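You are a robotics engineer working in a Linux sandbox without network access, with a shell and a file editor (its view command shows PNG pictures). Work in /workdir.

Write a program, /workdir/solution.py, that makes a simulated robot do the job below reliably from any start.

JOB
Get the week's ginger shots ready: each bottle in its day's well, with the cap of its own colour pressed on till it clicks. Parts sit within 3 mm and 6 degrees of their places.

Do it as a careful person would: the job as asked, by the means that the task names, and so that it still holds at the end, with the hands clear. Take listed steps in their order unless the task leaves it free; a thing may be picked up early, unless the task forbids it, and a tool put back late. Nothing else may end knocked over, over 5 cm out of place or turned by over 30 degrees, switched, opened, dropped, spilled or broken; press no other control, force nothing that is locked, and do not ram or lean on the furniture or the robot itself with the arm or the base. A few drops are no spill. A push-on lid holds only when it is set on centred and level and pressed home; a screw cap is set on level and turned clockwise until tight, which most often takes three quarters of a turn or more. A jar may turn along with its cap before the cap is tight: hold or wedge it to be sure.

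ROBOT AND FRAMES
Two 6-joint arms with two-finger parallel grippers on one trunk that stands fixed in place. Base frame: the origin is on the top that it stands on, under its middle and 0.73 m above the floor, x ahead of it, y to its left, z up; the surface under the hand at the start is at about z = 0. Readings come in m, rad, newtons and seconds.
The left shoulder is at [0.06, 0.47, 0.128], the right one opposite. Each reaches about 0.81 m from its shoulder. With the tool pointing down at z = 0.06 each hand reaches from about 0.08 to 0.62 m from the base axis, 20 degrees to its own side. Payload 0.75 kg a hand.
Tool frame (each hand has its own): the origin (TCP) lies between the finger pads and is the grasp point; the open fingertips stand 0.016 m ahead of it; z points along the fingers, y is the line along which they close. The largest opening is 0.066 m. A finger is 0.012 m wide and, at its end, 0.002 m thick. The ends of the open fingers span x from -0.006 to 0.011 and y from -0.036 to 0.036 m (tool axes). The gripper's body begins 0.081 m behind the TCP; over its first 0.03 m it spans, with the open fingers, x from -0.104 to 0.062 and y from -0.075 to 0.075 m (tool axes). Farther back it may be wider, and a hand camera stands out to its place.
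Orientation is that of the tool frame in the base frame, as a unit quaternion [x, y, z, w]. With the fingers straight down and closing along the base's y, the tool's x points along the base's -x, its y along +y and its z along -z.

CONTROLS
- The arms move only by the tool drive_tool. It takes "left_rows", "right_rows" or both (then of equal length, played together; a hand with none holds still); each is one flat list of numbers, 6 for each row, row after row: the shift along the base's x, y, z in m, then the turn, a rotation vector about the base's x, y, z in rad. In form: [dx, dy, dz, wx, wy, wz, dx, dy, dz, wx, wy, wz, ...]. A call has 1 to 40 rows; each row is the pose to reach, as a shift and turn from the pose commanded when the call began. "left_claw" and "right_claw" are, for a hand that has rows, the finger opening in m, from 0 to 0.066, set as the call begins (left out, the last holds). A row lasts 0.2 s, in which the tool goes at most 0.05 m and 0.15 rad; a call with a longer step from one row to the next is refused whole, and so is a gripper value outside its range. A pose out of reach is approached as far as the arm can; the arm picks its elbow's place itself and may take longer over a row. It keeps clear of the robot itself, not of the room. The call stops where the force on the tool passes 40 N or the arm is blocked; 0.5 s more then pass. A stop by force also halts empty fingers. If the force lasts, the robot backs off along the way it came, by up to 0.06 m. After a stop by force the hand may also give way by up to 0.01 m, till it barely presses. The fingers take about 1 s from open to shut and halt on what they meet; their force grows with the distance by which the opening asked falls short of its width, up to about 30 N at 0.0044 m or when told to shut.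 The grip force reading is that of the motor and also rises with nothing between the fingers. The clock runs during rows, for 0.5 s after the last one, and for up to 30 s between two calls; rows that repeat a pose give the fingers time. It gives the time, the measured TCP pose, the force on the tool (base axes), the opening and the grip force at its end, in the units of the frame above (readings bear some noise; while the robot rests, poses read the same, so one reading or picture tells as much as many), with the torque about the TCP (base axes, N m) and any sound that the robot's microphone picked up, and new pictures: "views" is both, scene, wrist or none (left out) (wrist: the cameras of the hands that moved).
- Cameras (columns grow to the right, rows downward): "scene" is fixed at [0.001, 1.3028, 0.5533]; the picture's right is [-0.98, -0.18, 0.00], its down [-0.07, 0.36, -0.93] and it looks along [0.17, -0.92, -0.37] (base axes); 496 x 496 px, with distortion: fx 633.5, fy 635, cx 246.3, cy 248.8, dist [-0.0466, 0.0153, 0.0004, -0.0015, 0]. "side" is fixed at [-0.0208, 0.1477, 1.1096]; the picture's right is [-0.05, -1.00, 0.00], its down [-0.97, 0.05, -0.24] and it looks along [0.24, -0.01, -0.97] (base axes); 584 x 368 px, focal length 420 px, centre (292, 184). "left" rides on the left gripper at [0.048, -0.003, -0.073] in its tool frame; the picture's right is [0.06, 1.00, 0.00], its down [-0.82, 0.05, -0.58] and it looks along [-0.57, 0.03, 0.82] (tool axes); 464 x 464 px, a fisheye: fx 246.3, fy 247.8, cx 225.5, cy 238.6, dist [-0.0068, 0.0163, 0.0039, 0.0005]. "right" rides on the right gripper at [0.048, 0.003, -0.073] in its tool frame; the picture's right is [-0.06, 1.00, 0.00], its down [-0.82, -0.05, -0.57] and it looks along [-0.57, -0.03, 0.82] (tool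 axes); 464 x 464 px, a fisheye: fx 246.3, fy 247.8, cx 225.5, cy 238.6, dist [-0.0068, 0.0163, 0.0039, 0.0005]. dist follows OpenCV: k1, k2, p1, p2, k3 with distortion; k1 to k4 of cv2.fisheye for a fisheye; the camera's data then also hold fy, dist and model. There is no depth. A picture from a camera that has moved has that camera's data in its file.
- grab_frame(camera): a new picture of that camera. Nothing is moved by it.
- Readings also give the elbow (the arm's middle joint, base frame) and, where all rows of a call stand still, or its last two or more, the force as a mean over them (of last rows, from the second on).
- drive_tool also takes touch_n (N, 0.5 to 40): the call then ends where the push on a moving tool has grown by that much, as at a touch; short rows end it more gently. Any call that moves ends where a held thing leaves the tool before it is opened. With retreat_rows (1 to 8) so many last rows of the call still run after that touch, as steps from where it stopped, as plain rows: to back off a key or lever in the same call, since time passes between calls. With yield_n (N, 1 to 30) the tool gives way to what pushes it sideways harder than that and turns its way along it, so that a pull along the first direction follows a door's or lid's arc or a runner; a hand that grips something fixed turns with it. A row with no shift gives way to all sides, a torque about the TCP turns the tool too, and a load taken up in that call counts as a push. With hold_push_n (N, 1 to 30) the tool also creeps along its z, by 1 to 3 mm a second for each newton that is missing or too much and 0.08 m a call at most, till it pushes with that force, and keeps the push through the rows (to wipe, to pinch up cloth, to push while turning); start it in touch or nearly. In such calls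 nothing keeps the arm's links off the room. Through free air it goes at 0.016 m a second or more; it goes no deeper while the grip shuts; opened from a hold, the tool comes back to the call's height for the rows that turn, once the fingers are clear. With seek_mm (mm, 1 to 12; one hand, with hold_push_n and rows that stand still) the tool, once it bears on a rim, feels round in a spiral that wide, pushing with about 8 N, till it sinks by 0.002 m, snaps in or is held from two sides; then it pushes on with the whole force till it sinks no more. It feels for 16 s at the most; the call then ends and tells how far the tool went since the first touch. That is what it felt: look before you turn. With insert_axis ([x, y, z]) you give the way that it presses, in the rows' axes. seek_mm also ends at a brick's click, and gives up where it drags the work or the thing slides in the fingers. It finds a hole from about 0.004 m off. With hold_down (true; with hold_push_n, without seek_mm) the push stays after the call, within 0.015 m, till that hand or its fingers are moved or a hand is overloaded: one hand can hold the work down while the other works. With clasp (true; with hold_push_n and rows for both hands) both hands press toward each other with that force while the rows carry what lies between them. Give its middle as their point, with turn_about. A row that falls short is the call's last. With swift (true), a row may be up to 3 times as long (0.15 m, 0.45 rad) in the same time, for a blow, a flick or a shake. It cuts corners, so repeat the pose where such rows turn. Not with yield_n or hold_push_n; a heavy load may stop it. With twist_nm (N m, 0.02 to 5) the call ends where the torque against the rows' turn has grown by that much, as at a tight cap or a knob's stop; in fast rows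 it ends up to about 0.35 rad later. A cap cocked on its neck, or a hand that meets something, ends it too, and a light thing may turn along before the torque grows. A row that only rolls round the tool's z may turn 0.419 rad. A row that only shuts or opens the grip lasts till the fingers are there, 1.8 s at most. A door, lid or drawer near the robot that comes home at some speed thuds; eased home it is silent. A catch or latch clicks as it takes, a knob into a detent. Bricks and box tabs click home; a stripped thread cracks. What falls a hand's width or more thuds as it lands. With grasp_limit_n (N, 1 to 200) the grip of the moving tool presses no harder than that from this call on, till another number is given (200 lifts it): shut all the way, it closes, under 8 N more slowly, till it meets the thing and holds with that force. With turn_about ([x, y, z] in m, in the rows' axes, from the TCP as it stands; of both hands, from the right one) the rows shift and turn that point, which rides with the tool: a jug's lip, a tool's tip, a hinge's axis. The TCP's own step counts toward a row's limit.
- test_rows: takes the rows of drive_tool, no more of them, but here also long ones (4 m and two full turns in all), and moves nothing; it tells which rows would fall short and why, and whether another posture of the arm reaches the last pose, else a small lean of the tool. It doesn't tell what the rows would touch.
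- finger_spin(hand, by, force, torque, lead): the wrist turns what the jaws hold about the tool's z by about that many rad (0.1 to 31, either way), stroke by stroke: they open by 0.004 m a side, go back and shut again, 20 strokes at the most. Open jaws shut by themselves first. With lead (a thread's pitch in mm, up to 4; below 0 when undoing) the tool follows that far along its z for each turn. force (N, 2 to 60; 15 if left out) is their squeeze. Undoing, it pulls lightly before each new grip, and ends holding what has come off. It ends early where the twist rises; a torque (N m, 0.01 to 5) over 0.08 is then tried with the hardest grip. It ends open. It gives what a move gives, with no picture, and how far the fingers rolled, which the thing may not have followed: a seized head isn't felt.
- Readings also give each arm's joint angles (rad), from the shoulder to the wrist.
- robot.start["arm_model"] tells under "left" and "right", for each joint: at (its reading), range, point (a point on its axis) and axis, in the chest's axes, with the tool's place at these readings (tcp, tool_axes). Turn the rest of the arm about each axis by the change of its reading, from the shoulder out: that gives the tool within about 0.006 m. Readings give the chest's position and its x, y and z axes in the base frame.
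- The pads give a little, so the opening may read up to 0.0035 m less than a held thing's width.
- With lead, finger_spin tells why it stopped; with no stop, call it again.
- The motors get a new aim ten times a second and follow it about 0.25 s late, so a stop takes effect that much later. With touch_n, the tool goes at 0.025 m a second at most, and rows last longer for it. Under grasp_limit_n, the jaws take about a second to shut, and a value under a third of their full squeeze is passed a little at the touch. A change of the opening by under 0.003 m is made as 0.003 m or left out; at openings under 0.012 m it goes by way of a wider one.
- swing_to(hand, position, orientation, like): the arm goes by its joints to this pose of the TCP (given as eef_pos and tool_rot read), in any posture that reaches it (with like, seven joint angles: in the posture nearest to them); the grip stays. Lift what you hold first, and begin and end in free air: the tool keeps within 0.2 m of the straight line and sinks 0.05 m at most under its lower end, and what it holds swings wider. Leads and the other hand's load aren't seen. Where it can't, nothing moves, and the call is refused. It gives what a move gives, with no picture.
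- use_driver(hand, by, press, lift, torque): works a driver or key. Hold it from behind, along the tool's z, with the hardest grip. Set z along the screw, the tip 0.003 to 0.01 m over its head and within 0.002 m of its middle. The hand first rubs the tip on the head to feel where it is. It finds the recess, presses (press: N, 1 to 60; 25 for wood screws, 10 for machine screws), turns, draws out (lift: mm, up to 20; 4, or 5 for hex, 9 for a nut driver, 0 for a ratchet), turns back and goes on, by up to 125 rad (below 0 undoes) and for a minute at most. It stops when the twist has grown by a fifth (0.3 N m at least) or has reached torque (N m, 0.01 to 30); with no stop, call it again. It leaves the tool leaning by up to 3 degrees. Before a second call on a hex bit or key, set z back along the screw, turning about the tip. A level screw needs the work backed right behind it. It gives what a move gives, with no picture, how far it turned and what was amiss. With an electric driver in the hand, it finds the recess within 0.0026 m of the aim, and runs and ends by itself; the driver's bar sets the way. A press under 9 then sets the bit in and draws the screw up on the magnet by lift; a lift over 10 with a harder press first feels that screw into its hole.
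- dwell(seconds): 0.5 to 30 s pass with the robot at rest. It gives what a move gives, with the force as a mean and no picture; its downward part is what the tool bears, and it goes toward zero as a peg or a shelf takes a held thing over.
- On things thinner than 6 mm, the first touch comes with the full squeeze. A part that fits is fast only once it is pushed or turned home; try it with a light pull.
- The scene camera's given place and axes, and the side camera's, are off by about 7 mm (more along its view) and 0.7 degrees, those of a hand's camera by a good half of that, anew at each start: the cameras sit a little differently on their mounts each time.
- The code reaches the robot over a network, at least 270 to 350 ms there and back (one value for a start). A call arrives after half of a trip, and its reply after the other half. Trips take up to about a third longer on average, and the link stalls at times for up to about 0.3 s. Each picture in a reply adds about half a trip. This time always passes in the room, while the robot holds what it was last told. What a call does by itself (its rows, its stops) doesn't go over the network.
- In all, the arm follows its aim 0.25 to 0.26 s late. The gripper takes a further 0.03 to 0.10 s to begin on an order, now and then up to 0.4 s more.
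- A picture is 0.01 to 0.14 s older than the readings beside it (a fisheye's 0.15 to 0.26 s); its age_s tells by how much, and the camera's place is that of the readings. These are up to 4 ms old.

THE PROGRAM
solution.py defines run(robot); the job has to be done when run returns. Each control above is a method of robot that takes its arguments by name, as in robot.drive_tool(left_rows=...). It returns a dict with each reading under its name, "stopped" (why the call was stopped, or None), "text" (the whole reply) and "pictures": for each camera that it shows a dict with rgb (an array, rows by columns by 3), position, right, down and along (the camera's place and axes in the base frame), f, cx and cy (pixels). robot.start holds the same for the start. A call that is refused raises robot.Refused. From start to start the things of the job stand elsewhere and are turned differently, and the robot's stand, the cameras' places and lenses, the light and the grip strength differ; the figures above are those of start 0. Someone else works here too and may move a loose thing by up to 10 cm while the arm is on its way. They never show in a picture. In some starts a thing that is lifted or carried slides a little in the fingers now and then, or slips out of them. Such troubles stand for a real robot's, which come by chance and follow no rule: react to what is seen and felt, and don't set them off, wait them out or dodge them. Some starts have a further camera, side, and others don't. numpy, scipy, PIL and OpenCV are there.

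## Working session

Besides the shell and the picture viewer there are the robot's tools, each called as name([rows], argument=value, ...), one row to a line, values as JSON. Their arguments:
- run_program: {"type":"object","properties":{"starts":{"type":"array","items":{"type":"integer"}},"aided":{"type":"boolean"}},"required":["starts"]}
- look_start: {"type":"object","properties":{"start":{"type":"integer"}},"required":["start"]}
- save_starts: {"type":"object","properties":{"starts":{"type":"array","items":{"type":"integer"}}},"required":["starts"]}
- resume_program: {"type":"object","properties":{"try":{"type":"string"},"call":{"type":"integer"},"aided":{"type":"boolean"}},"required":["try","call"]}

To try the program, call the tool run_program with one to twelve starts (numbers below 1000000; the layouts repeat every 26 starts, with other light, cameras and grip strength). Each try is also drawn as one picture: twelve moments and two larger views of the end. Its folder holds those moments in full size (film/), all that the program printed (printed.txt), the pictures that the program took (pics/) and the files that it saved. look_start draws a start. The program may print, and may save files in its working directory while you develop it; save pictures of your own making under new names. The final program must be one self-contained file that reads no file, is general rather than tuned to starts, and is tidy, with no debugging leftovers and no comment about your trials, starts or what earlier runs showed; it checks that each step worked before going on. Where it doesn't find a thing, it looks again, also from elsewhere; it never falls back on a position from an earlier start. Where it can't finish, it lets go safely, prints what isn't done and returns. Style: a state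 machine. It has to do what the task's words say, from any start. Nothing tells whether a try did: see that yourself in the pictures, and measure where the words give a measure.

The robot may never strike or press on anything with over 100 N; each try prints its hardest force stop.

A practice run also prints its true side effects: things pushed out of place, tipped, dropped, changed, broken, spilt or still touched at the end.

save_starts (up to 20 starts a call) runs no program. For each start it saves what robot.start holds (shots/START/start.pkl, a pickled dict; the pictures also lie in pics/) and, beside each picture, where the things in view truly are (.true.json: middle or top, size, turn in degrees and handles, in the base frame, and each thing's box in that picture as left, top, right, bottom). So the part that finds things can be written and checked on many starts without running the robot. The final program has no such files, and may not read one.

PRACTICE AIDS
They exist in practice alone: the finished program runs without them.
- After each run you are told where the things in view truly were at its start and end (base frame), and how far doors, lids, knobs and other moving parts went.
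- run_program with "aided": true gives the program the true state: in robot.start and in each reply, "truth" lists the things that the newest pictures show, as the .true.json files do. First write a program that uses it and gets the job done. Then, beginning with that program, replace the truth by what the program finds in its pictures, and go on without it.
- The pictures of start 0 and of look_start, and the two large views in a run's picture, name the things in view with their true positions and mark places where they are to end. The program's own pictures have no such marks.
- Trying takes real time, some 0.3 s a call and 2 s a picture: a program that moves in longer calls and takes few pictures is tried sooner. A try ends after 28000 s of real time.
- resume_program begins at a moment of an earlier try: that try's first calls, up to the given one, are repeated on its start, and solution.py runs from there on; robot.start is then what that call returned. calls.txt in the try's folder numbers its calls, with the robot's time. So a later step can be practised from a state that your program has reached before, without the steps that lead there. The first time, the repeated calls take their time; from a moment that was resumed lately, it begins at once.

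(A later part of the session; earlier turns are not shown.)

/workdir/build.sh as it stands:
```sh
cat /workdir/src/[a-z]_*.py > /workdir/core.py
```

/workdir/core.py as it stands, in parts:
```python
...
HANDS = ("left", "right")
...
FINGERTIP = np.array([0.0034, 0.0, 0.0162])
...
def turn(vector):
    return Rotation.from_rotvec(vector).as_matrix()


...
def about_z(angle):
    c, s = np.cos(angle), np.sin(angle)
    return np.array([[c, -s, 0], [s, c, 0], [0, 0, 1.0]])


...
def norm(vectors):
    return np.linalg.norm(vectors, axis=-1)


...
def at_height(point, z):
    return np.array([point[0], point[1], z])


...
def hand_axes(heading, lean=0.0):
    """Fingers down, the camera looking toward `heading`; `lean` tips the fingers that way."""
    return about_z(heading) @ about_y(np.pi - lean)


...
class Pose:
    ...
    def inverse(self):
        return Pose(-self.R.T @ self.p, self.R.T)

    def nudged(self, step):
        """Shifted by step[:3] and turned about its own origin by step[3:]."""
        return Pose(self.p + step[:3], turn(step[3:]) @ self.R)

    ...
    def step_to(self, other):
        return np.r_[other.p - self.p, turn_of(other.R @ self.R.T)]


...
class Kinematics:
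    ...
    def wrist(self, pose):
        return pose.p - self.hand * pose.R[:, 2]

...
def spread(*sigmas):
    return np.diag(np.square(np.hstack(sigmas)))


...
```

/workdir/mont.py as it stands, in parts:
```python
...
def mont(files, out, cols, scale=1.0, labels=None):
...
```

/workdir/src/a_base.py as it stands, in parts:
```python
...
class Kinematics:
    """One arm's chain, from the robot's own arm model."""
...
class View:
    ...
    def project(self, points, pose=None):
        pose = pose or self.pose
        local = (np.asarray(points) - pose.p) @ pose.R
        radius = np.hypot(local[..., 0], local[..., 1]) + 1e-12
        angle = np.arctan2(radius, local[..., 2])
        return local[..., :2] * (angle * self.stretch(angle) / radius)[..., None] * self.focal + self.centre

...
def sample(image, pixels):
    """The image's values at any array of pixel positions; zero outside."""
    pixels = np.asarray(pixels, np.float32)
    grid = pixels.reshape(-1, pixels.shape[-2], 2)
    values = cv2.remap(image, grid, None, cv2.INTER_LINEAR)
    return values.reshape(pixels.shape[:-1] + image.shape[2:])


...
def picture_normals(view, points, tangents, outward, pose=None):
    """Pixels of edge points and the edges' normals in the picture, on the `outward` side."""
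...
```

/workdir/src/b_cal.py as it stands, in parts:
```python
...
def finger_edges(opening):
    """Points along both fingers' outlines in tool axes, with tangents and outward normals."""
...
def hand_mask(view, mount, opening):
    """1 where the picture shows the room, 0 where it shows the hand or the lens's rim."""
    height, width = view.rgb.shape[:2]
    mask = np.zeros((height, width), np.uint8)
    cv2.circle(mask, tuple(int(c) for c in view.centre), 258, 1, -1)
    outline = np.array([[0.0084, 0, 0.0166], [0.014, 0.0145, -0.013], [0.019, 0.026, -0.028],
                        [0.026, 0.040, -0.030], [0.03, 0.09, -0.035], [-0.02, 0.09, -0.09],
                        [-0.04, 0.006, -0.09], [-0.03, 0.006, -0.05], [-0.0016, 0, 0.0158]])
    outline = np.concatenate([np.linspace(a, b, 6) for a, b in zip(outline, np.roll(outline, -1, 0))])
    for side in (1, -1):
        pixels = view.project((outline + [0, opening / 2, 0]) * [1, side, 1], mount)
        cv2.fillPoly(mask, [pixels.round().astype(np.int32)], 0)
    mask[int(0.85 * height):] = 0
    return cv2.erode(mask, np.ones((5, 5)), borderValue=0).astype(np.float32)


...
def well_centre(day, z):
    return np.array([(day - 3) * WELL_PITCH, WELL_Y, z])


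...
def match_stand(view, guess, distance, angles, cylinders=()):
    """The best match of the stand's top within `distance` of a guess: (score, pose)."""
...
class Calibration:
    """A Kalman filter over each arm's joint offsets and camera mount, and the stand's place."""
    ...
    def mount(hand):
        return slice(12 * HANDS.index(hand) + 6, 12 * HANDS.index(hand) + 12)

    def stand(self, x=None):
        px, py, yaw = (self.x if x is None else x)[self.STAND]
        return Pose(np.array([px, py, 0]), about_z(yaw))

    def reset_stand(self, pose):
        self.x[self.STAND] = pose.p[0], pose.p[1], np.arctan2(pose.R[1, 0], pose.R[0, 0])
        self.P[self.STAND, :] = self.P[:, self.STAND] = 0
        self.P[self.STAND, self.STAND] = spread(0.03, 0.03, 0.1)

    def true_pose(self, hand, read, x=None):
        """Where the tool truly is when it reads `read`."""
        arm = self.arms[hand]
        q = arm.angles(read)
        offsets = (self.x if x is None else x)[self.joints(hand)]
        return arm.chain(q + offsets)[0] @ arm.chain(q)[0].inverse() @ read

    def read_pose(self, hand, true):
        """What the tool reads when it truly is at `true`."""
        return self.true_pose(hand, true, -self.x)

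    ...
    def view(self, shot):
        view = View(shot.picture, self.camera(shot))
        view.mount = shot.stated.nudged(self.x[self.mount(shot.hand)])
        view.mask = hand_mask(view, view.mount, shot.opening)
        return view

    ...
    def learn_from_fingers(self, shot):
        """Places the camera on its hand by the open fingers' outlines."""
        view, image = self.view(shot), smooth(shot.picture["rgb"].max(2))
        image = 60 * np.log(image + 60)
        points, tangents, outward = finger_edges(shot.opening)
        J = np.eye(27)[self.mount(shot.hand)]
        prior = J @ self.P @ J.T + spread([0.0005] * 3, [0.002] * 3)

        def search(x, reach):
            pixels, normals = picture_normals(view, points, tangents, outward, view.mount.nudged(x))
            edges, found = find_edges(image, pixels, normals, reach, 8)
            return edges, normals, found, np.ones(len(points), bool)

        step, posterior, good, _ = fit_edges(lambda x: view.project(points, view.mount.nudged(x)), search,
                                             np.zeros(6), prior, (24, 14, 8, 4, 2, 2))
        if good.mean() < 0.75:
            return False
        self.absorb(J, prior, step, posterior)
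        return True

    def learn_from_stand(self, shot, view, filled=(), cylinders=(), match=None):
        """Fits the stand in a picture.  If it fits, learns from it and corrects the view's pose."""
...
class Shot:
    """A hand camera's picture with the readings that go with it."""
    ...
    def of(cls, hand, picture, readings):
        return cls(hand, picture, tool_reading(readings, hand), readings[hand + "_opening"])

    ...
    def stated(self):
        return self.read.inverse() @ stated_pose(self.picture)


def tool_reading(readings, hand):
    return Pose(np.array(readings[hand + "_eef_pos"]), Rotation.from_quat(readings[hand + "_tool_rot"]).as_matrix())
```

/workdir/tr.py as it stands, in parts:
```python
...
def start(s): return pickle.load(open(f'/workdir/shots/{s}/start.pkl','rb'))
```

View /workdir/v/a.png

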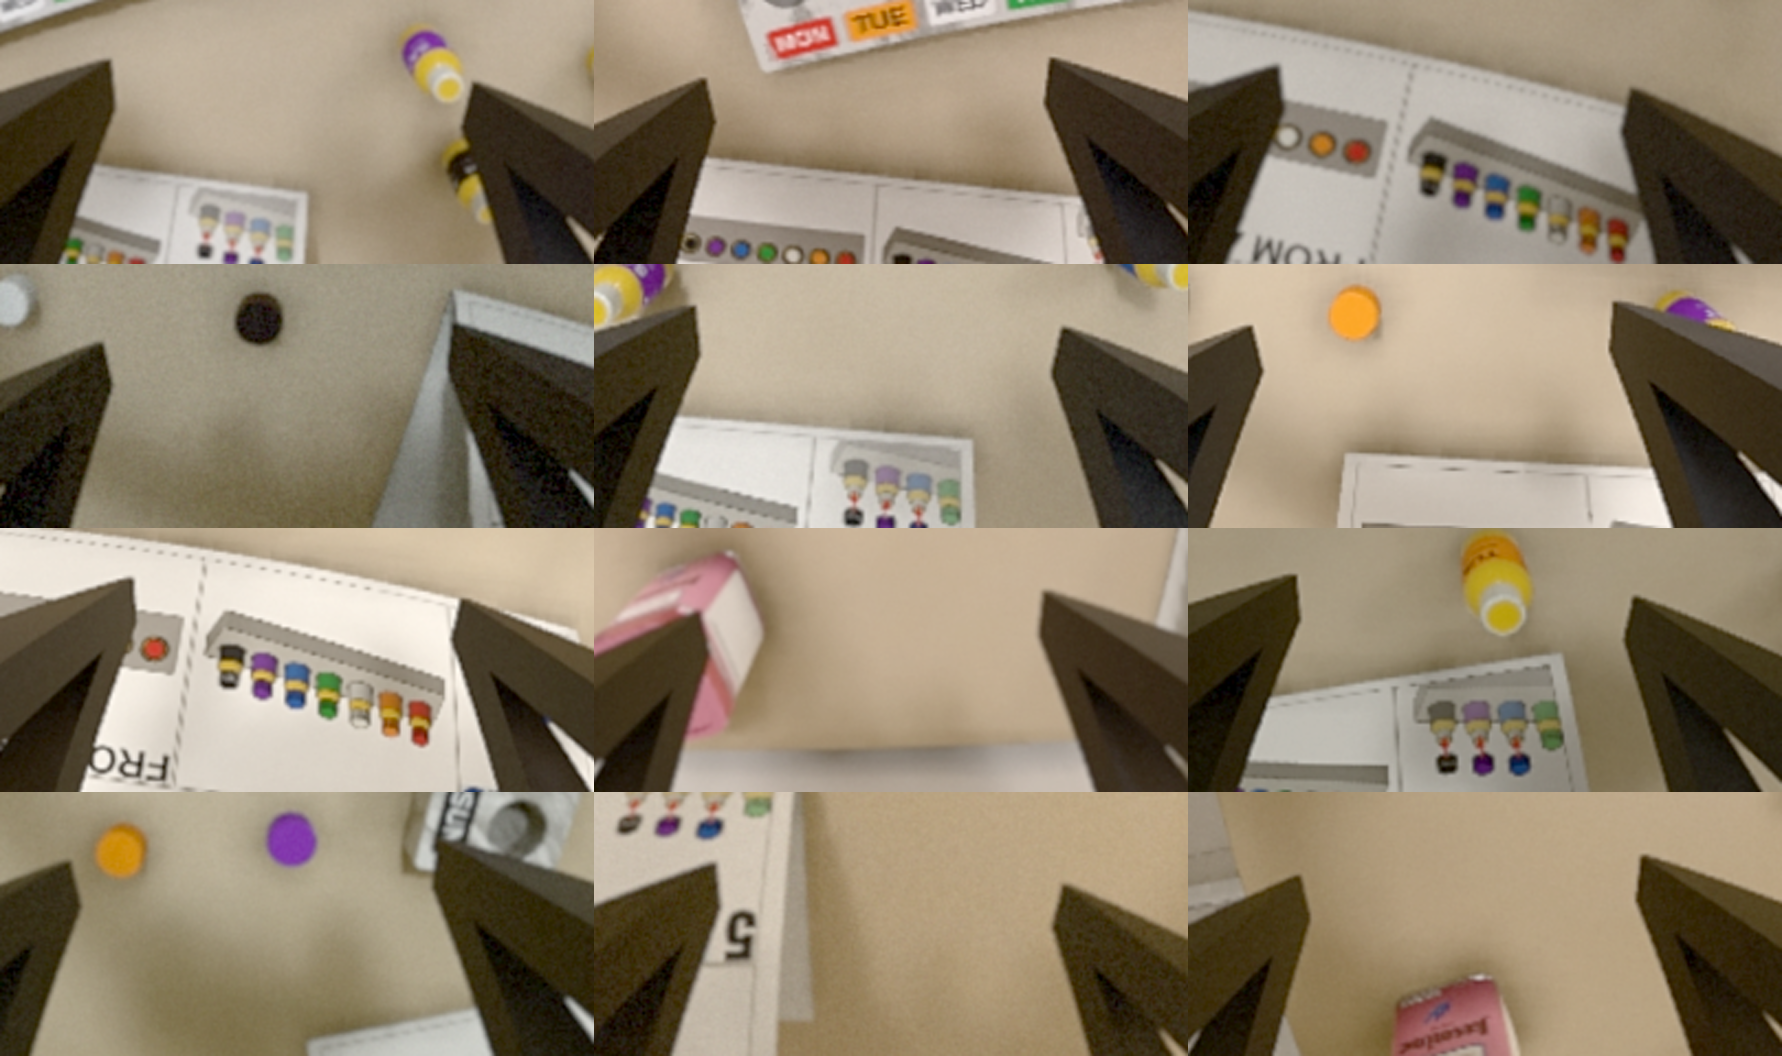

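```bash
cd /workdir; cat > t2.py <<'E'
import pickle,glob,time; from core import *; from mont import mont; from tr import start
np.set_printoptions(precision=2,suppress=True,linewidth=170)
g,X,M=pickle.load(open('fing.pkl','rb'))
st=start(0); arms={h:Kinematics(st['arm_model'][h],np.array(st['chest position'])) for h in HANDS}
S=[(s,Shot.of(h,start(s)['pictures'][h],start(s))) for s in range(40) for h in HANDS]
for s in (0,2,12,20):
    S+=[(s,Shot.of(h,p,e['r'])) for e in pickle.load(open(f'runs/004_start{s}/log.pkl','rb')) if e['tag']=='cal' for h,p in e['r']['pictures'].items()]
bad=[];D=[]
for s,sh in S:
    c=Calibration(arms); ok=c.learn_from_fingers(sh); d=(c.x[c.mount(sh.hand)]-X[s,sh.hand])[:3]*1e3
    if not ok or abs(d).max()>2.5: bad.append(sh.picture['rgb'][150:330,80:400,::-1]); print(s,sh.hand,ok,d,end=';')
    else: D.append(d)
print('\n',len(bad),len(S),np.mean(D,0),np.std(D,0))
for h in HANDS: print(np.mean([sh.stated.p for s,sh in S[80:] if sh.hand==h],0)*1e3,np.std([sh.stated.p for s,sh in S[80:] if sh.hand==h],0)*1e3)
if bad: mont(bad[:12],'v/a.png',4,1.2)
E
python3 t2.py
```

```text
6 left True [-3.7  -3.25 12.12];11 right True [-0.83 -1.84  4.91];17 left True [-2.75  1.18  6.33];30 right True [-1.28 -1.91  5.37];35 right True [ 2.92  2.79 -6.53];36 left True [-1.07  2.15  5.08];2 left False [ 4.55  1.43 -1.74];2 right False [ 5.77 -5.66  0.41];2 right False [ 5.77 -5.66  0.41];2 right False [ 5.77 -5.66  0.41];12 left False [ 0.21  1.78 -8.81];
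 11 256 [-0.06  0.11  0.55] [0.43 0.41 0.3 ]
[ 47.76  -2.98 -73.77] [0.41 0.4  0.19]
[ 47.67   2.91 -73.13] [0.22 0.2  0.17]
```

```bash
cd /workdir; python3 - <<'E'
import re
f='src/b_cal.py'; s=open(f).read()
s=s.replace('''        image = 60 * np.log(image + 60)
        points, tangents, outward = finger_edges(shot.opening)
''','''        points, tangents, outward = finger_edges(shot.opening)
        across, deep = np.arange(-0.015, 0.016, 0.001), np.arange(-0.015, 0.016, 0.003)
        shifts = np.array(list(itertools.product(across, across, deep))) @ view.mount.R.T
        pixels = view.project(points - shifts[:, None], view.mount)
        normals = picture_normals(view, points, tangents, outward, view.mount)[1]
        contrast = np.log((sample(image, pixels + 3 * normals) + 30) / (sample(image, pixels - 3 * normals) + 30))
        start = np.r_[shifts[np.argmax(np.minimum(contrast, 0.5).sum(1))], 0, 0, 0]
''').replace("np.zeros(6), prior, (24, 14, 8, 4, 2, 2))","start, prior, (6, 4, 3, 2, 2))").replace("pixels, normals, reach, 8)\n            return edges, normals","pixels, normals, reach, 12)\n            return edges, normals")
open(f,'w').write(s)
E
sh build.sh; time python3 t2.py; python3 t1.py
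```

```text
6 left True [-3.53 -3.28 11.62];9 right True [-2.34 -1.   -2.58];11 right True [-0.73 -1.81  4.33];17 left True [-2.62  1.31  5.88];30 right True [-1.1  -1.91  4.8 ];35 right True [ 3.16  2.86 -7.17];36 left True [-0.86  2.11  4.64];2 left False [ 4.55  1.43 -1.74];12 left False [ 0.21  1.78 -8.81];
 9 256 [0.09 0.11 0.05] [0.39 0.37 0.21]
[ 47.76  -2.98 -73.77] [0.41 0.4  0.19]
[ 47.67   2.91 -73.13] [0.22 0.2  0.17]
[0.07 0.07 0.08 0.73 0.89 0.94]
runs/004_start0/log.pkl 1.5061461925506592 1.0 [0.7  0.73 0.75 0.73 0.7  0.78] rms [0.5  0.44 0.4  0.08 0.1  0.09] max [1.93 1.49 0.97 0.2  0.25 0.22]
[-0.15 -0.12 -0.18  1.31 -0.22 -3.89] [-1.42 -2.96  1.84] [-0.07 -0.2  -0.25  0.22  0.04 -1.01] [ 1.43 -1.76 -3.47] [ 0.35 -2.39]
[0.06 0.15 0.03 0.87 0.86 0.82]
runs/004_start12/log.pkl 1.5387935638427734 1.0 [0.65 0.56 0.69 0.69 0.7  0.56] rms [0.62 0.56 0.42 0.08 0.1  0.21] max [1.99 1.21 1.2  0.2  0.22 0.56]
[-0.23 -0.01 -0.57 -0.38  0.9  -2.01] [-0.   -0.94  9.01] [-0.98 -0.27 -0.67  3.1   0.15  1.45] [-2.1   3.53  8.39] [2.56 1.93]
[0.15 0.09 0.08 0.85 0.9  1.01]
runs/004_start2/log.pkl 1.4964087009429932 1.0 [0.63 0.69 0.67 0.69 0.69 0.65] rms [0.5  0.5  0.39 0.06 0.08 0.13] max [1.18 1.29 0.8  0.15 0.23 0.24]
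[-0.35 -0.3  -0.18  0.77 -0.41 -3.03] [-4.24 -0.8   1.68] [-1.38 -0.18 -0.08  3.39  0.25 -4.17] [-5.3   5.76 -0.51] [4.27 0.05]
[0.12 0.18 0.06 0.91 0.9  0.89]
runs/004_start20/log.pkl 1.4550583362579346 1.0 [0.63 0.78 0.67 0.49 0.7  0.73] rms [0.74 0.46 0.41 0.09 0.08 0.16] max [1.85 1.04 1.02 0.38 0.21 0.43]
[ 0.48  0.28 -0.59 -1.46 -0.88  0.35] [-2.64  2.53  4.8 ] [ 0.68  0.53 -0.84 -2.13 -0.67  1.91] [ 7.86 -2.48 -1.97] [ 5.4  -1.17]
real	0m18.241s
user	0m17.017s
sys	0m2.021s
```

View /workdir/v/a.png

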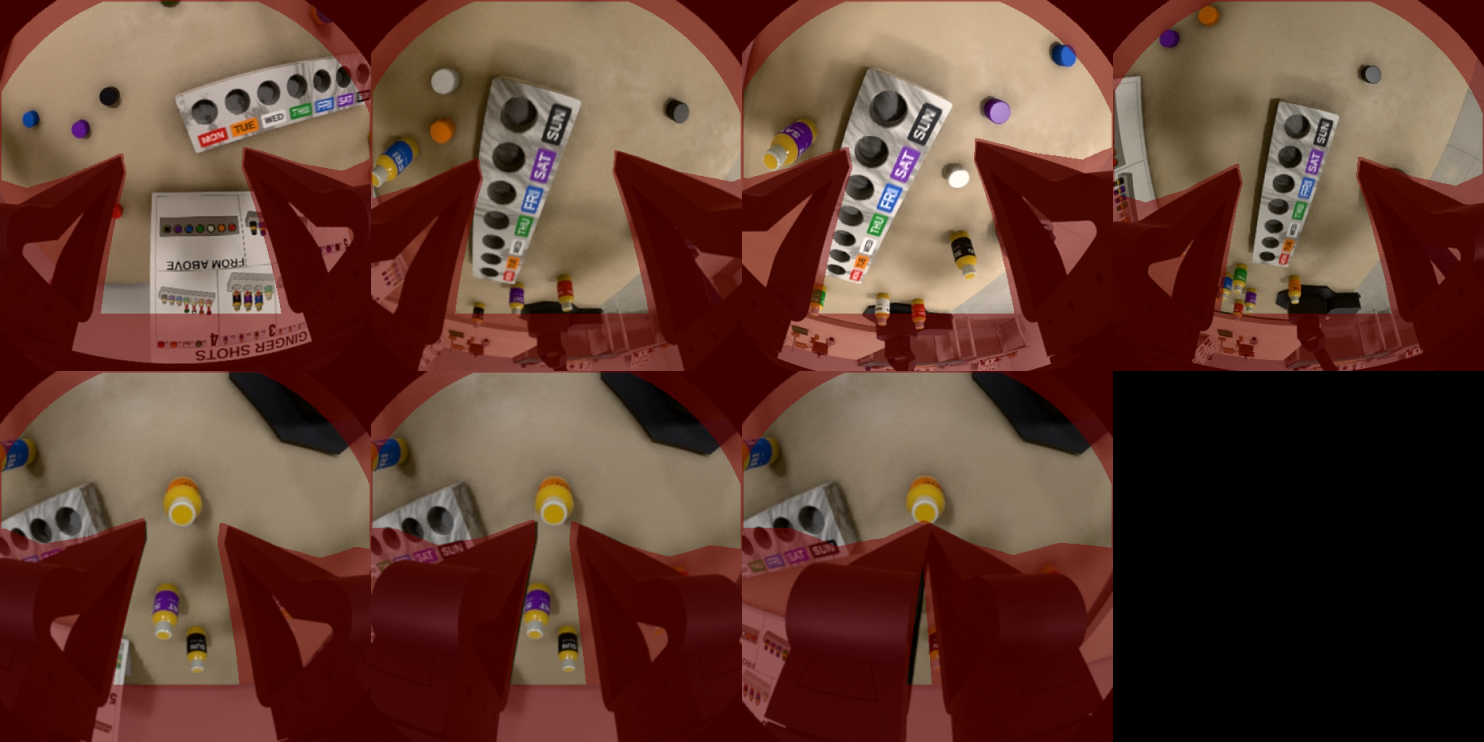

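```bash
cd /workdir; sed -i 's/view.centre), 258, 1, -1)/view.centre), 278, 1, -1)/' src/b_cal.py; sh build.sh; cat > exp.py <<'E'
import pickle
from core import *
np.set_printoptions(precision=1,suppress=True,linewidth=170)
class X:
    def __init__(s,robot):
        s.robot=robot; st=s.last=robot.start; s.f=open('log.txt','w'); s.L=[('start',st,None)]
        s.T={t['name']:t for t in st['truth']}
        s.arms={h:Kinematics(st['arm_model'][h],np.array(st['chest position'])) for h in HANDS}
        s.cal=Calibration(s.arms); s.aim={h:tool_reading(st,h) for h in HANDS}; s.filled=[]
        m=s.T['marble shot stand']; s.cal.reset_stand(Pose(np.r_[m['centre'][:2],0],about_z(np.radians(m['yaw']))))
        s.cal.P[24:,24:]=spread(.0004,.0004,.005)
    def say(s,*a): print(*a,file=s.f,flush=True)
    def pose(s,h): return s.cal.true_pose(h,tool_reading(s.last,h))
    def call(s,fn,h,tag,**kw):
        r=getattr(s.robot,fn)(**kw); s.last=r
        for t in r.get('truth') or []: s.T[t['name']]=t
        s.L.append((tag,r,s.cal.x.copy()))
        ex=[l for l in r['text'].split('\n') if not l.startswith(('left','right','chest','clock'))]
        s.say(len(s.L)-1,tag,h,r['clock'],'tip',s.pose(h)(FINGERTIP)*1e3,'lag',(tool_reading(r,h).p-s.aim[h].p)*1e3,'F',r[h+'_force'],'op',r[h+'_opening'],r[h+'_finger_force'],r['stopped'] or '',ex or '')
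        if r['stopped']: s.aim[h]=tool_reading(r,h)
        return r
    def drive(s,h,step,tag,speed=.035,hold=1,claw=None,**kw):
        n=int(max(1,np.ceil(norm(step[:3])/speed),np.ceil(norm(step[3:])/.13)))
        rows=[step*(i+1)/n for i in range(n)]+[step]*hold
        if claw is not None: kw[h+'_claw']=claw
        s.aim[h]=s.aim[h].nudged(step)
        return s.call('drive_tool',h,tag,**{h+'_rows':[float(v) for v in np.ravel(rows)]},**kw)
    def go(s,h,T,tag='go',**kw): return s.drive(h,s.aim[h].step_to(s.cal.read_pose(h,T)),tag,**kw)
    def rel(s,h,T,tag='rel',**kw): return s.drive(h,tool_reading(s.last,h).step_to(s.cal.read_pose(h,T)),tag,**kw)
    def wristfix(s,h,pt,xy,**kw):
        T=s.pose(h); e=np.r_[(xy-T(pt))[:2],0]; w=s.arms[h].wrist(T); r=T(pt)-w
        om=np.cross(r,e)/(r@r); a=s.aim[h]; wa=s.arms[h].wrist(a)
        s.drive(h,np.r_[turn(om)@(a.p-wa)+wa-a.p,om],'wfix',**kw); s.say('    err',e*1e3,'->',(xy-s.pose(h)(pt))[:2]*1e3)
    def look(s,h,fingers=False,match=False):
        sh=Shot.of(h,s.last['pictures'][h],s.last)
        if fingers: s.cal.learn_from_fingers(sh)
        v=s.cal.view(sh); p0=v.pose; st=s.cal.stand()
        cyl=[(*st(well_centre(d,0))[:2],0,.09,.018) for d in s.filled]
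        mt=match_stand(v,st,.04,np.radians(np.arange(-6,7,2)))[1] if match else None
        ok=s.cal.learn_from_stand(sh,v,s.filled,cyl,mt); s.say('    look',ok,v.fit,p0.step_to(v.pose)[:3]*1e3); return v
    def at(s,tip,yaw,lean=0):
        R=hand_axes(yaw,lean); return Pose(np.array(tip)-R@FINGERTIP,R)
    def calibrate(s):
        c=s.cal.stand().p
        s.go('right',s.at((.25,-.42,.25),0))
        for h,sg in(('left',1),('right',-1)):
            for i,(dy,z,yaw) in enumerate([(.1,.2,0),(.06,.15,-1.3),(.12,.16,-2.3),(.08,.14,.6)]):
                p=np.array([c[0],max(sg*c[1]+dy,0.03)*sg,z]); s.go(h,s.at(p,yaw*sg),views='wrist'); s.look(h,True,i<2)
            s.go(h,s.at((.25,.42*sg,.25),-sg*.5))
    def save(s): pickle.dump(s.L,open('log.pkl','wb'))
E
cat > solution.py <<'E'
import sys
sys.path.insert(0,'/workdir')
from exp import *
def run(robot):
    x=X(robot); x.calibrate(); h='left'
    for name,day,zt in(('red',0,.040),('orange',1,.070)):
        b=np.array(x.T[name+' shot bottle']['centre']); yaw=-1.0
        x.go(h,x.at(at_height(b,.17),yaw)); x.go(h,x.at(at_height(b,.12),yaw),views='wrist')
        x.rel(h,x.at(at_height(b,.095),yaw)); x.wristfix(h,FINGERTIP,b)
        x.rel(h,x.at(at_height(b,zt),yaw),speed=.015); x.wristfix(h,FINGERTIP,b,views='wrist')
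        x.drive(h,np.zeros(6),'shut',claw=0,hold=4,views='both')
        foot=x.pose(h).inverse()(at_height(b,0)); x.say('foot',foot*1e3,x.T[name+' shot bottle'])
        x.go(h,x.at(at_height(b,zt+.11),yaw),views='wrist')
        w=x.cal.stand()(well_centre(day,0)); yaw=np.arctan2(*x.cal.stand().R[1::-1,0])+.4; R=hand_axes(yaw)
        put=lambda z:Pose(at_height(w,z)-R@foot,R)
        x.go(h,put(.11),views='both'); x.say(x.T[name+' shot bottle'],x.pose(h)(foot)*1e3)
        x.go(h,put(.07)); x.rel(h,put(.048),speed=.01); x.wristfix(h,foot,w); x.wristfix(h,foot,w,views='wrist')
        x.rel(h,put(.025),speed=.005,touch_n=10); x.say('foot',x.pose(h)(foot)*1e3,w*1e3)
        x.rel(h,put(.012),speed=.005,touch_n=10,views='wrist'); x.say('foot',x.pose(h)(foot)*1e3,w*1e3)
        x.rel(h,put(-.005),speed=.004,touch_n=6,views='wrist'); x.say('foot',x.pose(h)(foot)*1e3,w*1e3)
        x.drive(h,np.zeros(6),'open',claw=.05,hold=3); x.drive(h,np.r_[0,0,.08,0,0,0],'up',views='wrist'); x.filled.append(day); x.look(h)
        x.say(x.T[name+' shot bottle']); x.drive(h,np.r_[0,0,.03,0,0,0],'up',claw=.066)
    x.go(h,x.at((.25,.42,.25),-.5))
    h='right'; b=np.array(x.T['orange bottle cap']['centre']); yaw=.8
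    x.go(h,x.at(at_height(b,.1),yaw)); x.go(h,x.at(at_height(b,.06),yaw),views='wrist')
    x.rel(h,x.at(at_height(b,.03),yaw)); x.wristfix(h,FINGERTIP,b)
    x.rel(h,x.at(at_height(b,.006),yaw),speed=.01); x.wristfix(h,FINGERTIP,b,views='wrist')
    x.drive(h,np.zeros(6),'shut',claw=0,hold=4,views='both')
    foot=x.pose(h).inverse()(at_height(b,0)); x.say('foot',foot*1e3)
    x.go(h,x.at(at_height(b,.15),yaw),views='wrist')
    w=np.array(x.T['orange shot bottle']['centre']); top=x.T['orange shot bottle']['foot_top_z'][1]; yaw=1.2; R=hand_axes(yaw)
    put=lambda z:Pose(at_height(w,z+top)-R@foot,R)
    x.go(h,put(.06),views='wrist'); x.look(h); x.go(h,put(.035),views='wrist'); x.rel(h,put(.02),views='wrist'); x.rel(h,put(.006),speed=.006)
    x.wristfix(h,foot,w); x.wristfix(h,foot,w,views='both')
    for k in range(10):
        x.drive(h,np.r_[0,0,-.004,0,0,0],'press',speed=.002,views='wrist' if k%3==2 else 'none'); x.say('foot',(x.pose(h)(foot)-at_height(w,top))*1e3)
        if 'click' in x.last['text']: break
    x.say(x.T['orange bottle cap'])
    x.drive(h,np.zeros(6),'open',claw=.05,hold=3); x.drive(h,np.r_[0,0,.07,0,0,0],'up',views='both')
    x.say(x.T['orange bottle cap'],x.T['orange shot bottle'])
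    x.save()
E
```

```text
(no output)
```

run_program(starts=[21], aided=true)

```text
start 21: the program ran to its end; ended at 153 s after 76 calls; force stops 0; side effects: none; picture: runs/005_start21/film.png
truly, at the start (base frame, m): marble shot stand middle [0.255, -0.079, 0.018], turned -89.0 degrees; red shot bottle middle [0.258, 0.286, 0.041], turned 24.0 degrees; orange shot bottle middle [0.381, 0.076, 0.041], turned -30.0 degrees; white shot bottle middle [0.406, -0.041, 0.041], turned -83.0 degrees; green shot bottle middle [0.359, 0.184, 0.041], turned -162.0 degrees; blue shot bottle middle [0.043, 0.128, 0.041], turned 24.0 degrees; purple shot bottle middle [0.478, 0.385, 0.041], turned 48.0 degrees; black shot bottle middle [0.205, 0.158, 0.041], turned 38.0 degrees; red bottle cap middle [0.293, -0.444, 0.009], turned -78.0 degrees; orange bottle cap middle [0.298, -0.334, 0.009], turned -53.0 degrees; white bottle cap middle [0.151, -0.103, 0.009], turned -71.0 degrees; green bottle cap middle [0.389, -0.522, 0.009], turned 134.0 degrees; blue bottle cap middle [0.225, -0.418, 0.009], turned -160.0 degrees; purple bottle cap middle [0.444, -0.435, 0.009], turned -55.0 degrees; black bottle cap middle [0.205, -0.319, 0.009], turned 117.0 degrees; leaflet middle [0.622, -0.009, 0.133], turned -89.0 degrees
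truly, at the end (base frame, m): marble shot stand middle [0.255, -0.079, 0.018], turned -89.0 degrees; red shot bottle middle [0.264, 0.067, 0.053], turned 15.0 degrees; orange shot bottle middle [0.264, 0.019, 0.053], turned -40.0 degrees; white shot bottle middle [0.406, -0.041, 0.041], turned -83.0 degrees; green shot bottle middle [0.359, 0.184, 0.041], turned -162.0 degrees; blue shot bottle middle [0.043, 0.128, 0.041], turned 24.0 degrees; purple shot bottle middle [0.478, 0.385, 0.041], turned 48.0 degrees; black shot bottle middle [0.205, 0.158, 0.041], turned 38.0 degrees; red bottle cap middle [0.293, -0.444, 0.009], turned -78.0 degrees; orange bottle cap middle [0.265, 0.018, 0.09], turned -23.0 degrees; white bottle cap middle [0.151, -0.103, 0.009], turned -71.0 degrees; green bottle cap middle [0.389, -0.522, 0.009], turned 134.0 degrees; blue bottle cap middle [0.225, -0.418, 0.009], turned -160.0 degrees; purple bottle cap middle [0.444, -0.435, 0.009], turned -55.0 degrees; black bottle cap middle [0.205, -0.319, 0.009], turned 117.0 degrees; leaflet middle [0.622, -0.009, 0.133], turned -89.0 degrees
```

```bash
cd /workdir; d=$(ls -d runs/* | tail -1); tail -n +19 $d/log.txt | cut -c1-260; cat > show.py <<'E'
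import pickle,sys,glob; from mont import *
d=sys.argv[1]; L=pickle.load(open(d+'/log.pkl','rb')); lo=int(sys.argv[2]); hi=int(sys.argv[3]); ims=[];lab=[]
for i,(tag,r,x) in enumerate(L):
    if lo<=i<=hi:
        for c,p in r.get('pictures',{}).items():
            if c in('left','right'): ims.append(p['rgb'][20:330,70:390,::-1].copy()); lab.append(f'{i} {tag}')
mont(ims,'v/a.png',6,1,lab)
E
python3 show.py $d 12 200
```

```text
11 go right 38.5 tip [ 246.8 -419.5  248. ] lag [-2.8  0.3 -2. ] F [0.2, 1.6, -3.9] op 0.0659 0.2  
12 go left 40.5 tip [258.2 290.7 177.1] lag [0.9 5.3 7.1] F [0.0, 1.1, 1.1] op 0.0659 0.0  
13 go left 42.0 tip [256.9 288.  129.9] lag [-0.5  2.5  9.9] F [0.3, -0.8, 2.2] op 0.0659 0.1  
14 rel left 43.4 tip [258.4 284.7  95.1] lag [-0.2  1.2 10. ] F [0.0, 1.1, 1.9] op 0.0659 0.0  
15 wfix left 44.8 tip [256.9 285.8  94.5] lag [-1.3  1.   9.4] F [-1.5, 1.5, 0.6] op 0.0659 0.1  
    err [-0.4  1.3  0. ] -> [1.1 0.2]
16 rel left 46.7 tip [258.8 285.8  40.9] lag [-0.6  0.8 10.4] F [-0.5, -0.8, 2.2] op 0.0659 0.0  
17 wfix left 47.9 tip [258.  286.1  39.8] lag [-0.6  0.8  9.2] F [-0.6, 0.1, 1.5] op 0.0659 0.0  
    err [-0.8  0.2  0. ] -> [-0.  -0.1]
18 shut left 50.5 tip [258.  286.8  39.6] lag [-0.6  1.5  9. ] F [2.3, -1.1, 5.5] op 0.0315 32.5  
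foot [ 2.7 -0.6 55.8] {'name': 'red shot bottle', 'centre': [0.262, 0.288, 0.041], 'size': [0.033, 0.033, 0.081], 'yaw': 24.0, 'tilt': 0, 'foot_top_z': [0.0, 0.081]}
19 go left 52.8 tip [254.3 287.6 151.5] lag [-3.   1.7  1.2] F [-0.6, 0.0, -3.8] op 0.0315 32.1  
20 go left 55.4 tip [261.8  70.4 152.5] lag [-0.5  4.1  2.7] F [-3.4, 7.9, -3.2] op 0.0315 32.2  
{'name': 'red shot bottle', 'centre': [0.264, 0.072, 0.154], 'size': [0.033, 0.033, 0.081], 'yaw': 15.0, 'tilt': 2, 'foot_top_z': [0.113, 0.195]} [260.6  69.4 112.9]
21 go left 57.1 tip [263.4  67.5 116.2] lag [1.  1.4 6.6] F [0.0, -1.4, 1.9] op 0.0315 32.3  
22 rel left 58.8 tip [263.2  67.6  87. ] lag [1.5 2.8 6. ] F [1.4, -0.4, 1.5] op 0.0315 32.3  
23 wfix left 60.1 tip [263.   67.9  86.2] lag [1.4 4.  5. ] F [-0.8, 4.1, 1.1] op 0.0315 32.1  
    err [ 0.  -1.1  0. ] -> [ 0.3 -1.7]
24 wfix left 61.4 tip [263.   66.7  85.9] lag [1.  4.1 4.8] F [0.5, 1.8, 0.8] op 0.0315 32.1  
    err [ 0.3 -1.7  0. ] -> [ 0.1 -0.3]
25 rel left 63.7 tip [262.7  65.   66.1] lag [0.6 2.9 6.4] F [1.9, -0.3, 1.7] op 0.0315 32.0  
foot [262.7  63.7  26.5] [262.6  65.4   0. ]
26 rel left 65.3 tip [262.1  64.9  53.4] lag [-0.2  1.5  8.2] F [2.6, -1.7, 2.3] op 0.0315 32.1  
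foot [261.8  63.9  13.8] [262.6  65.4   0. ]
27 rel left 66.9 tip [262.2  64.9  51.8] lag [-0.9  0.1 25.4] F [-0.2, 1.9, -2.8] op 0.0315 32.5 stopped in row 3 (left hand): the force on the tool changed by as much as was asked; the commanded pose now lies on the row's line, as far along as the tool got ["
foot [262.   63.8  12.1] [262.6  65.4   0. ]
28 open left 69.0 tip [260.8  67.4  52.1] lag [-1.2  2.3  0.1] F [0.4, 0.8, 0.6] op 0.0505 0.1  
29 up left 70.7 tip [260.9  66.7 121.7] lag [ -0.8   0.8 -10.8] F [0.2, -0.4, -3.2] op 0.0505 0.1  
    look True (np.int64(149), np.int64(149)) [ 0.2  0.  -0.3]
{'name': 'red shot bottle', 'centre': [0.264, 0.067, 0.053], 'size': [0.033, 0.033, 0.081], 'yaw': 15.0, 'tilt': 0, 'foot_top_z': [0.012, 0.093]}
30 up left 72.1 tip [260.3  67.6 151.8] lag [ -1.3   1.4 -10.6] F [0.8, -0.6, -4.2] op 0.0655 0.1  
31 go left 74.1 tip [379.5  78.6 168.6] lag [-1.2  2.3 -1.6] F [-7.1, 8.6, -2.9] op 0.0655 0.0  
32 go left 75.5 tip [381.2  76.9 111.2] lag [ 0.6  0.6 -9.2] F [7.7, -9.1, 1.6] op 0.0655 0.1  
33 rel left 77.0 tip [381.5  77.5  93.9] lag [  1.1   2.  -10.4] F [7.7, -7.9, 0.7] op 0.0655 0.1  
34 wfix left 78.3 tip [381.2  76.   94.3] lag [ 1.2  2.  -9.9] F [8.2, -9.0, 0.5] op 0.0655 0.3  
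    err [-0.5 -1.5  0. ] -> [-0.2  0. ]
35 rel left 79.7 tip [380.3  76.5  74.6] lag [ 0.5  2.6 -5.2] F [4.9, -5.5, 0.4] op 0.0655 0.0  
36 wfix left 81.0 tip [379.9  76.1  74.5] lag [-0.6  2.8 -5.3] F [2.0, -2.0, 0.5] op 0.0655 0.0  
    err [ 0.7 -0.5  0. ] -> [ 1.1 -0.1]
37 shut left 83.6 tip [380.1  76.2  74.6] lag [-0.4  2.8 -5.3] F [3.0, -2.2, 0.2] op 0.0188 32.2  
foot [ 3.7  0.6 90.8] {'name': 'orange shot bottle', 'centre': [0.381, 0.076, 0.041], 'size': [0.033, 0.033, 0.081], 'yaw': -30.0, 'tilt': 0, 'foot_top_z': [0.0, 0.081]}
38 go left 85.6 tip [380.8  76.2 179.5] lag [-0.  -0.2 -0.8] F [-7.4, 9.2, -4.5] op 0.0188 32.0  
39 go left 87.6 tip [262.4  15.1 174.8] lag [ -0.7  -2.5 -10.3] F [0.3, -0.1, -2.4] op 0.0188 32.0  
{'name': 'orange shot bottle', 'centre': [0.262, 0.018, 0.142], 'size': [0.033, 0.033, 0.081], 'yaw': -40.0, 'tilt': 3, 'foot_top_z': [0.1, 0.183]} [261.7  18.3 100.3]
40 go left 89.3 tip [262.3  15.3 136.9] lag [-0.8 -2.2 -8.2] F [4.4, -12.0, 1.2] op 0.0188 31.9  
41 rel left 90.8 tip [261.5  17.2 121.5] lag [-2.6 -1.9 -9.2] F [5.0, -10.2, 0.2] op 0.0188 31.7  
42 wfix left 92.0 tip [261.6  17.3 121.6] lag [-3.5 -1.6 -9.2] F [1.1, -3.0, -2.2] op 0.0188 32.4  
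    err [ 1.4 -0.2  0. ] -> [ 1.3 -0.3]
43 wfix left 93.2 tip [262.8  17.1 121.2] lag [-3.3 -1.6 -9.5] F [4.5, -11.2, 0.2] op 0.0188 31.8  
    err [ 1.3 -0.3  0. ] -> [-0.4  0.2]
44 rel left 95.5 tip [263.   17.1 107.8] lag [-3.6 -1.1 -1.1] F [1.3, -3.3, 1.2] op 0.0188 31.5  
foot [264.   16.5  33.2] [263.6  17.4   0. ]
45 rel left 97.6 tip [263.2  17.5  89.7] lag [-3.6 -0.4  2.1] F [-2.4, 3.4, -0.2] op 0.0188 32.1  
foot [263.9  17.6  15.1] [263.6  17.4   0. ]
46 rel left 99.5 tip [263.2  17.6  86.8] lag [-3.6  0.2 19.3] F [-2.2, 4.5, -2.9] op 0.0188 31.9 stopped in row 4 (left hand): the force on the tool changed by as much as was asked; the commanded pose now lies on the row's line, as far along as the tool got ["
foot [263.6  18.2  12.2] [263.6  17.4   0. ]
47 open left 101.8 tip [262.4  18.8  87. ] lag [-0.7  1.1  0.2] F [-0.7, 3.8, -0.7] op 0.0498 0.2  
48 up left 103.5 tip [262.8  18.9 160.2] lag [ 0.1  0.4 -6.9] F [-1.8, 2.5, -3.3] op 0.0498 0.1  
    look True (np.int64(161), np.int64(164)) [-0.2 -0.3 -0.5]
{'name': 'orange shot bottle', 'centre': [0.264, 0.018, 0.053], 'size': [0.033, 0.033, 0.081], 'yaw': -40.0, 'tilt': 0, 'foot_top_z': [0.012, 0.093]}
49 up left 104.9 tip [263.2  17.9 199.2] lag [ 0.6 -0.6  2.7] F [-3.8, 9.3, -3.3] op 0.0657 0.1  
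50 go left 108.4 tip [256.2 415.7 258. ] lag [ 6.  -4.4  8.1] F [3.3, -1.8, 2.4] op 0.0657 0.1  
51 go right 110.6 tip [ 295.7 -335.   103.2] lag [-2.1 -1.3  3.3] F [1.3, -0.4, 3.0] op 0.0659 0.1  
52 go right 112.1 tip [ 296.7 -334.5   63.7] lag [-1.1 -0.8  3.8] F [0.9, -0.4, 2.1] op 0.0659 0.0  
53 rel right 113.5 tip [ 298.6 -334.8   30.5] lag [-0.6 -1.6  4.3] F [0.6, -0.2, 2.2] op 0.0659 0.1  
54 wfix right 114.7 tip [ 297.3 -334.1   29.4] lag [-1.2 -1.7  3.2] F [1.9, 0.4, 1.8] op 0.0659 0.0  
    err [-0.6  0.8  0. ] -> [0.7 0.1]
55 rel right 116.4 tip [ 297.3 -333.4    6.1] lag [-1.9 -1.1  3.3] F [0.1, 0.6, 3.3] op 0.0659 0.1  
56 wfix right 117.6 tip [ 297.9 -334.3    5.7] lag [-2.  -1.4  2.9] F [0.3, -1.2, 2.6] op 0.0659 0.0  
    err [ 0.7 -0.6  0. ] -> [0.1 0.3]
57 shut right 120.3 tip [ 297.9 -334.2    5.4] lag [-2.  -1.3  2.6] F [0.0, -0.5, 3.1] op 0.0264 32.1  
foot [ 3.2  0.1 21.6]
58 go right 122.6 tip [ 292.2 -334.3  144.7] lag [-5.3 -0.3 -5.3] F [-0.6, 1.3, -3.2] op 0.0264 32.6  
59 go right 126.0 tip [263.2  14.9 150.5] lag [-0.5 -2.9 -7.9] F [-5.5, -12.6, -4.2] op 0.0264 31.7  
    look True (np.int64(134), np.int64(139)) [ 0.9 -0.3 -2.1]
60 go right 127.6 tip [264.   15.7 117.5] lag [  0.4  -1.9 -15.9] F [5.9, 10.6, 1.8] op 0.0264 32.2  
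61 rel right 129.0 tip [263.7  18.1 116. ] lag [  0.2  -1.4 -18.4] F [4.5, 9.9, 0.8] op 0.0264 31.9  
62 rel right 130.7 tip [263.9  18.2 106.6] lag [ -0.   -1.  -16.2] F [5.2, 12.8, 1.1] op 0.0264 32.0  
63 wfix right 131.9 tip [263.9  18.1 106.7] lag [ -0.1  -0.7 -16.1] F [4.2, 11.1, 0.8] op 0.0264 32.1  
    err [ 0.1 -0.5  0. ] -> [ 0.1 -0.4]
64 wfix right 133.2 tip [263.6  17.8 105.8] lag [ -0.4  -0.7 -17. ] F [5.3, 13.1, 0.7] op 0.0264 31.8  
    err [ 0.1 -0.4  0. ] -> [ 0.4 -0.1]
65 press right 134.9 tip [263.7  18.6 104.7] lag [ -0.3   0.  -14.1] F [4.1, 11.4, 1.5] op 0.0264 32.3  
foot [-0.2  0.9  6.2]
66 press right 136.4 tip [263.4  17.9 100.7] lag [ -0.6  -0.7 -14.1] F [5.1, 11.1, 1.7] op 0.0264 32.1  
foot [-0.5  0.1  2.2]
67 press right 137.8 tip [263.5  18.5  98.4] lag [ -0.6  -0.2 -12.4] F [3.9, 10.2, 4.4] op 0.0264 32.3  
foot [-0.5  0.7 -0.1]
68 press right 139.7 tip [263.   17.9  95.8] lag [ -1.1  -0.8 -11. ] F [3.8, 8.2, 1.4] op 0.0262 32.3  
foot [-1.   0.2 -2.7]
69 press right 141.1 tip [263.   18.2  93.7] lag [-1.1 -0.6 -9. ] F [2.7, 7.5, 1.1] op 0.0262 31.7  
foot [-1.   0.5 -4.7]
70 press right 142.7 tip [262.8  17.3  88.6] lag [ -1.3  -1.4 -10.1] F [2.9, 7.4, 2.4] op 0.0262 32.3  
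foot [-1.1 -0.4 -9.8]
71 press right 144.3 tip [263.   18.6  88. ] lag [-1.1 -0.2 -6.7] F [2.7, 7.6, 4.3] op 0.0262 31.8  
foot [ -0.9   0.9 -10.4]
72 press right 145.8 tip [263.1  18.9  87.9] lag [-1.1  0.  -2.8] F [3.9, 9.0, 7.1] op 0.0262 32.0  
foot [ -0.8   1.3 -10.5]
73 press right 147.3 tip [263.3  19.6  87.9] lag [-1.   0.5  1.2] F [2.9, 6.7, 10.0] op 0.0262 32.0  
foot [ -0.6   2.  -10.5]
74 press right 149.0 tip [263.2  19.7  87.8] lag [-1.1  0.5  5.1] F [1.5, 5.1, 11.5] op 0.0262 32.2  
foot [ -0.7   2.1 -10.6]
{'name': 'orange bottle cap', 'centre': [0.265, 0.019, 0.09], 'size': [0.027, 0.027, 0.018], 'yaw': -28.0, 'tilt': 2, 'foot_top_z': [0.08, 0.099]}
75 open right 151.1 tip [262.5  18.5  81.3] lag [-1.7 -0.5 -1.4] F [-0.4, -0.4, 2.0] op 0.0503 0.1  
76 up right 152.6 tip [262.6  16.9 146.2] lag [-1.5 -1.7 -6.5] F [-3.8, -12.3, -3.9] op 0.0503 0.0  
{'name': 'orange bottle cap', 'centre': [0.265, 0.018, 0.09], 'size': [0.027, 0.027, 0.018], 'yaw': -23.0, 'tilt': 0, 'foot_top_z': [0.081, 0.099]} {'name': 'orange shot bottle', 'centre': [0.264, 0.019, 0.053], 'size': [0.033, 0.033, 0.081], 'yaw': -40.0, 'ti
```

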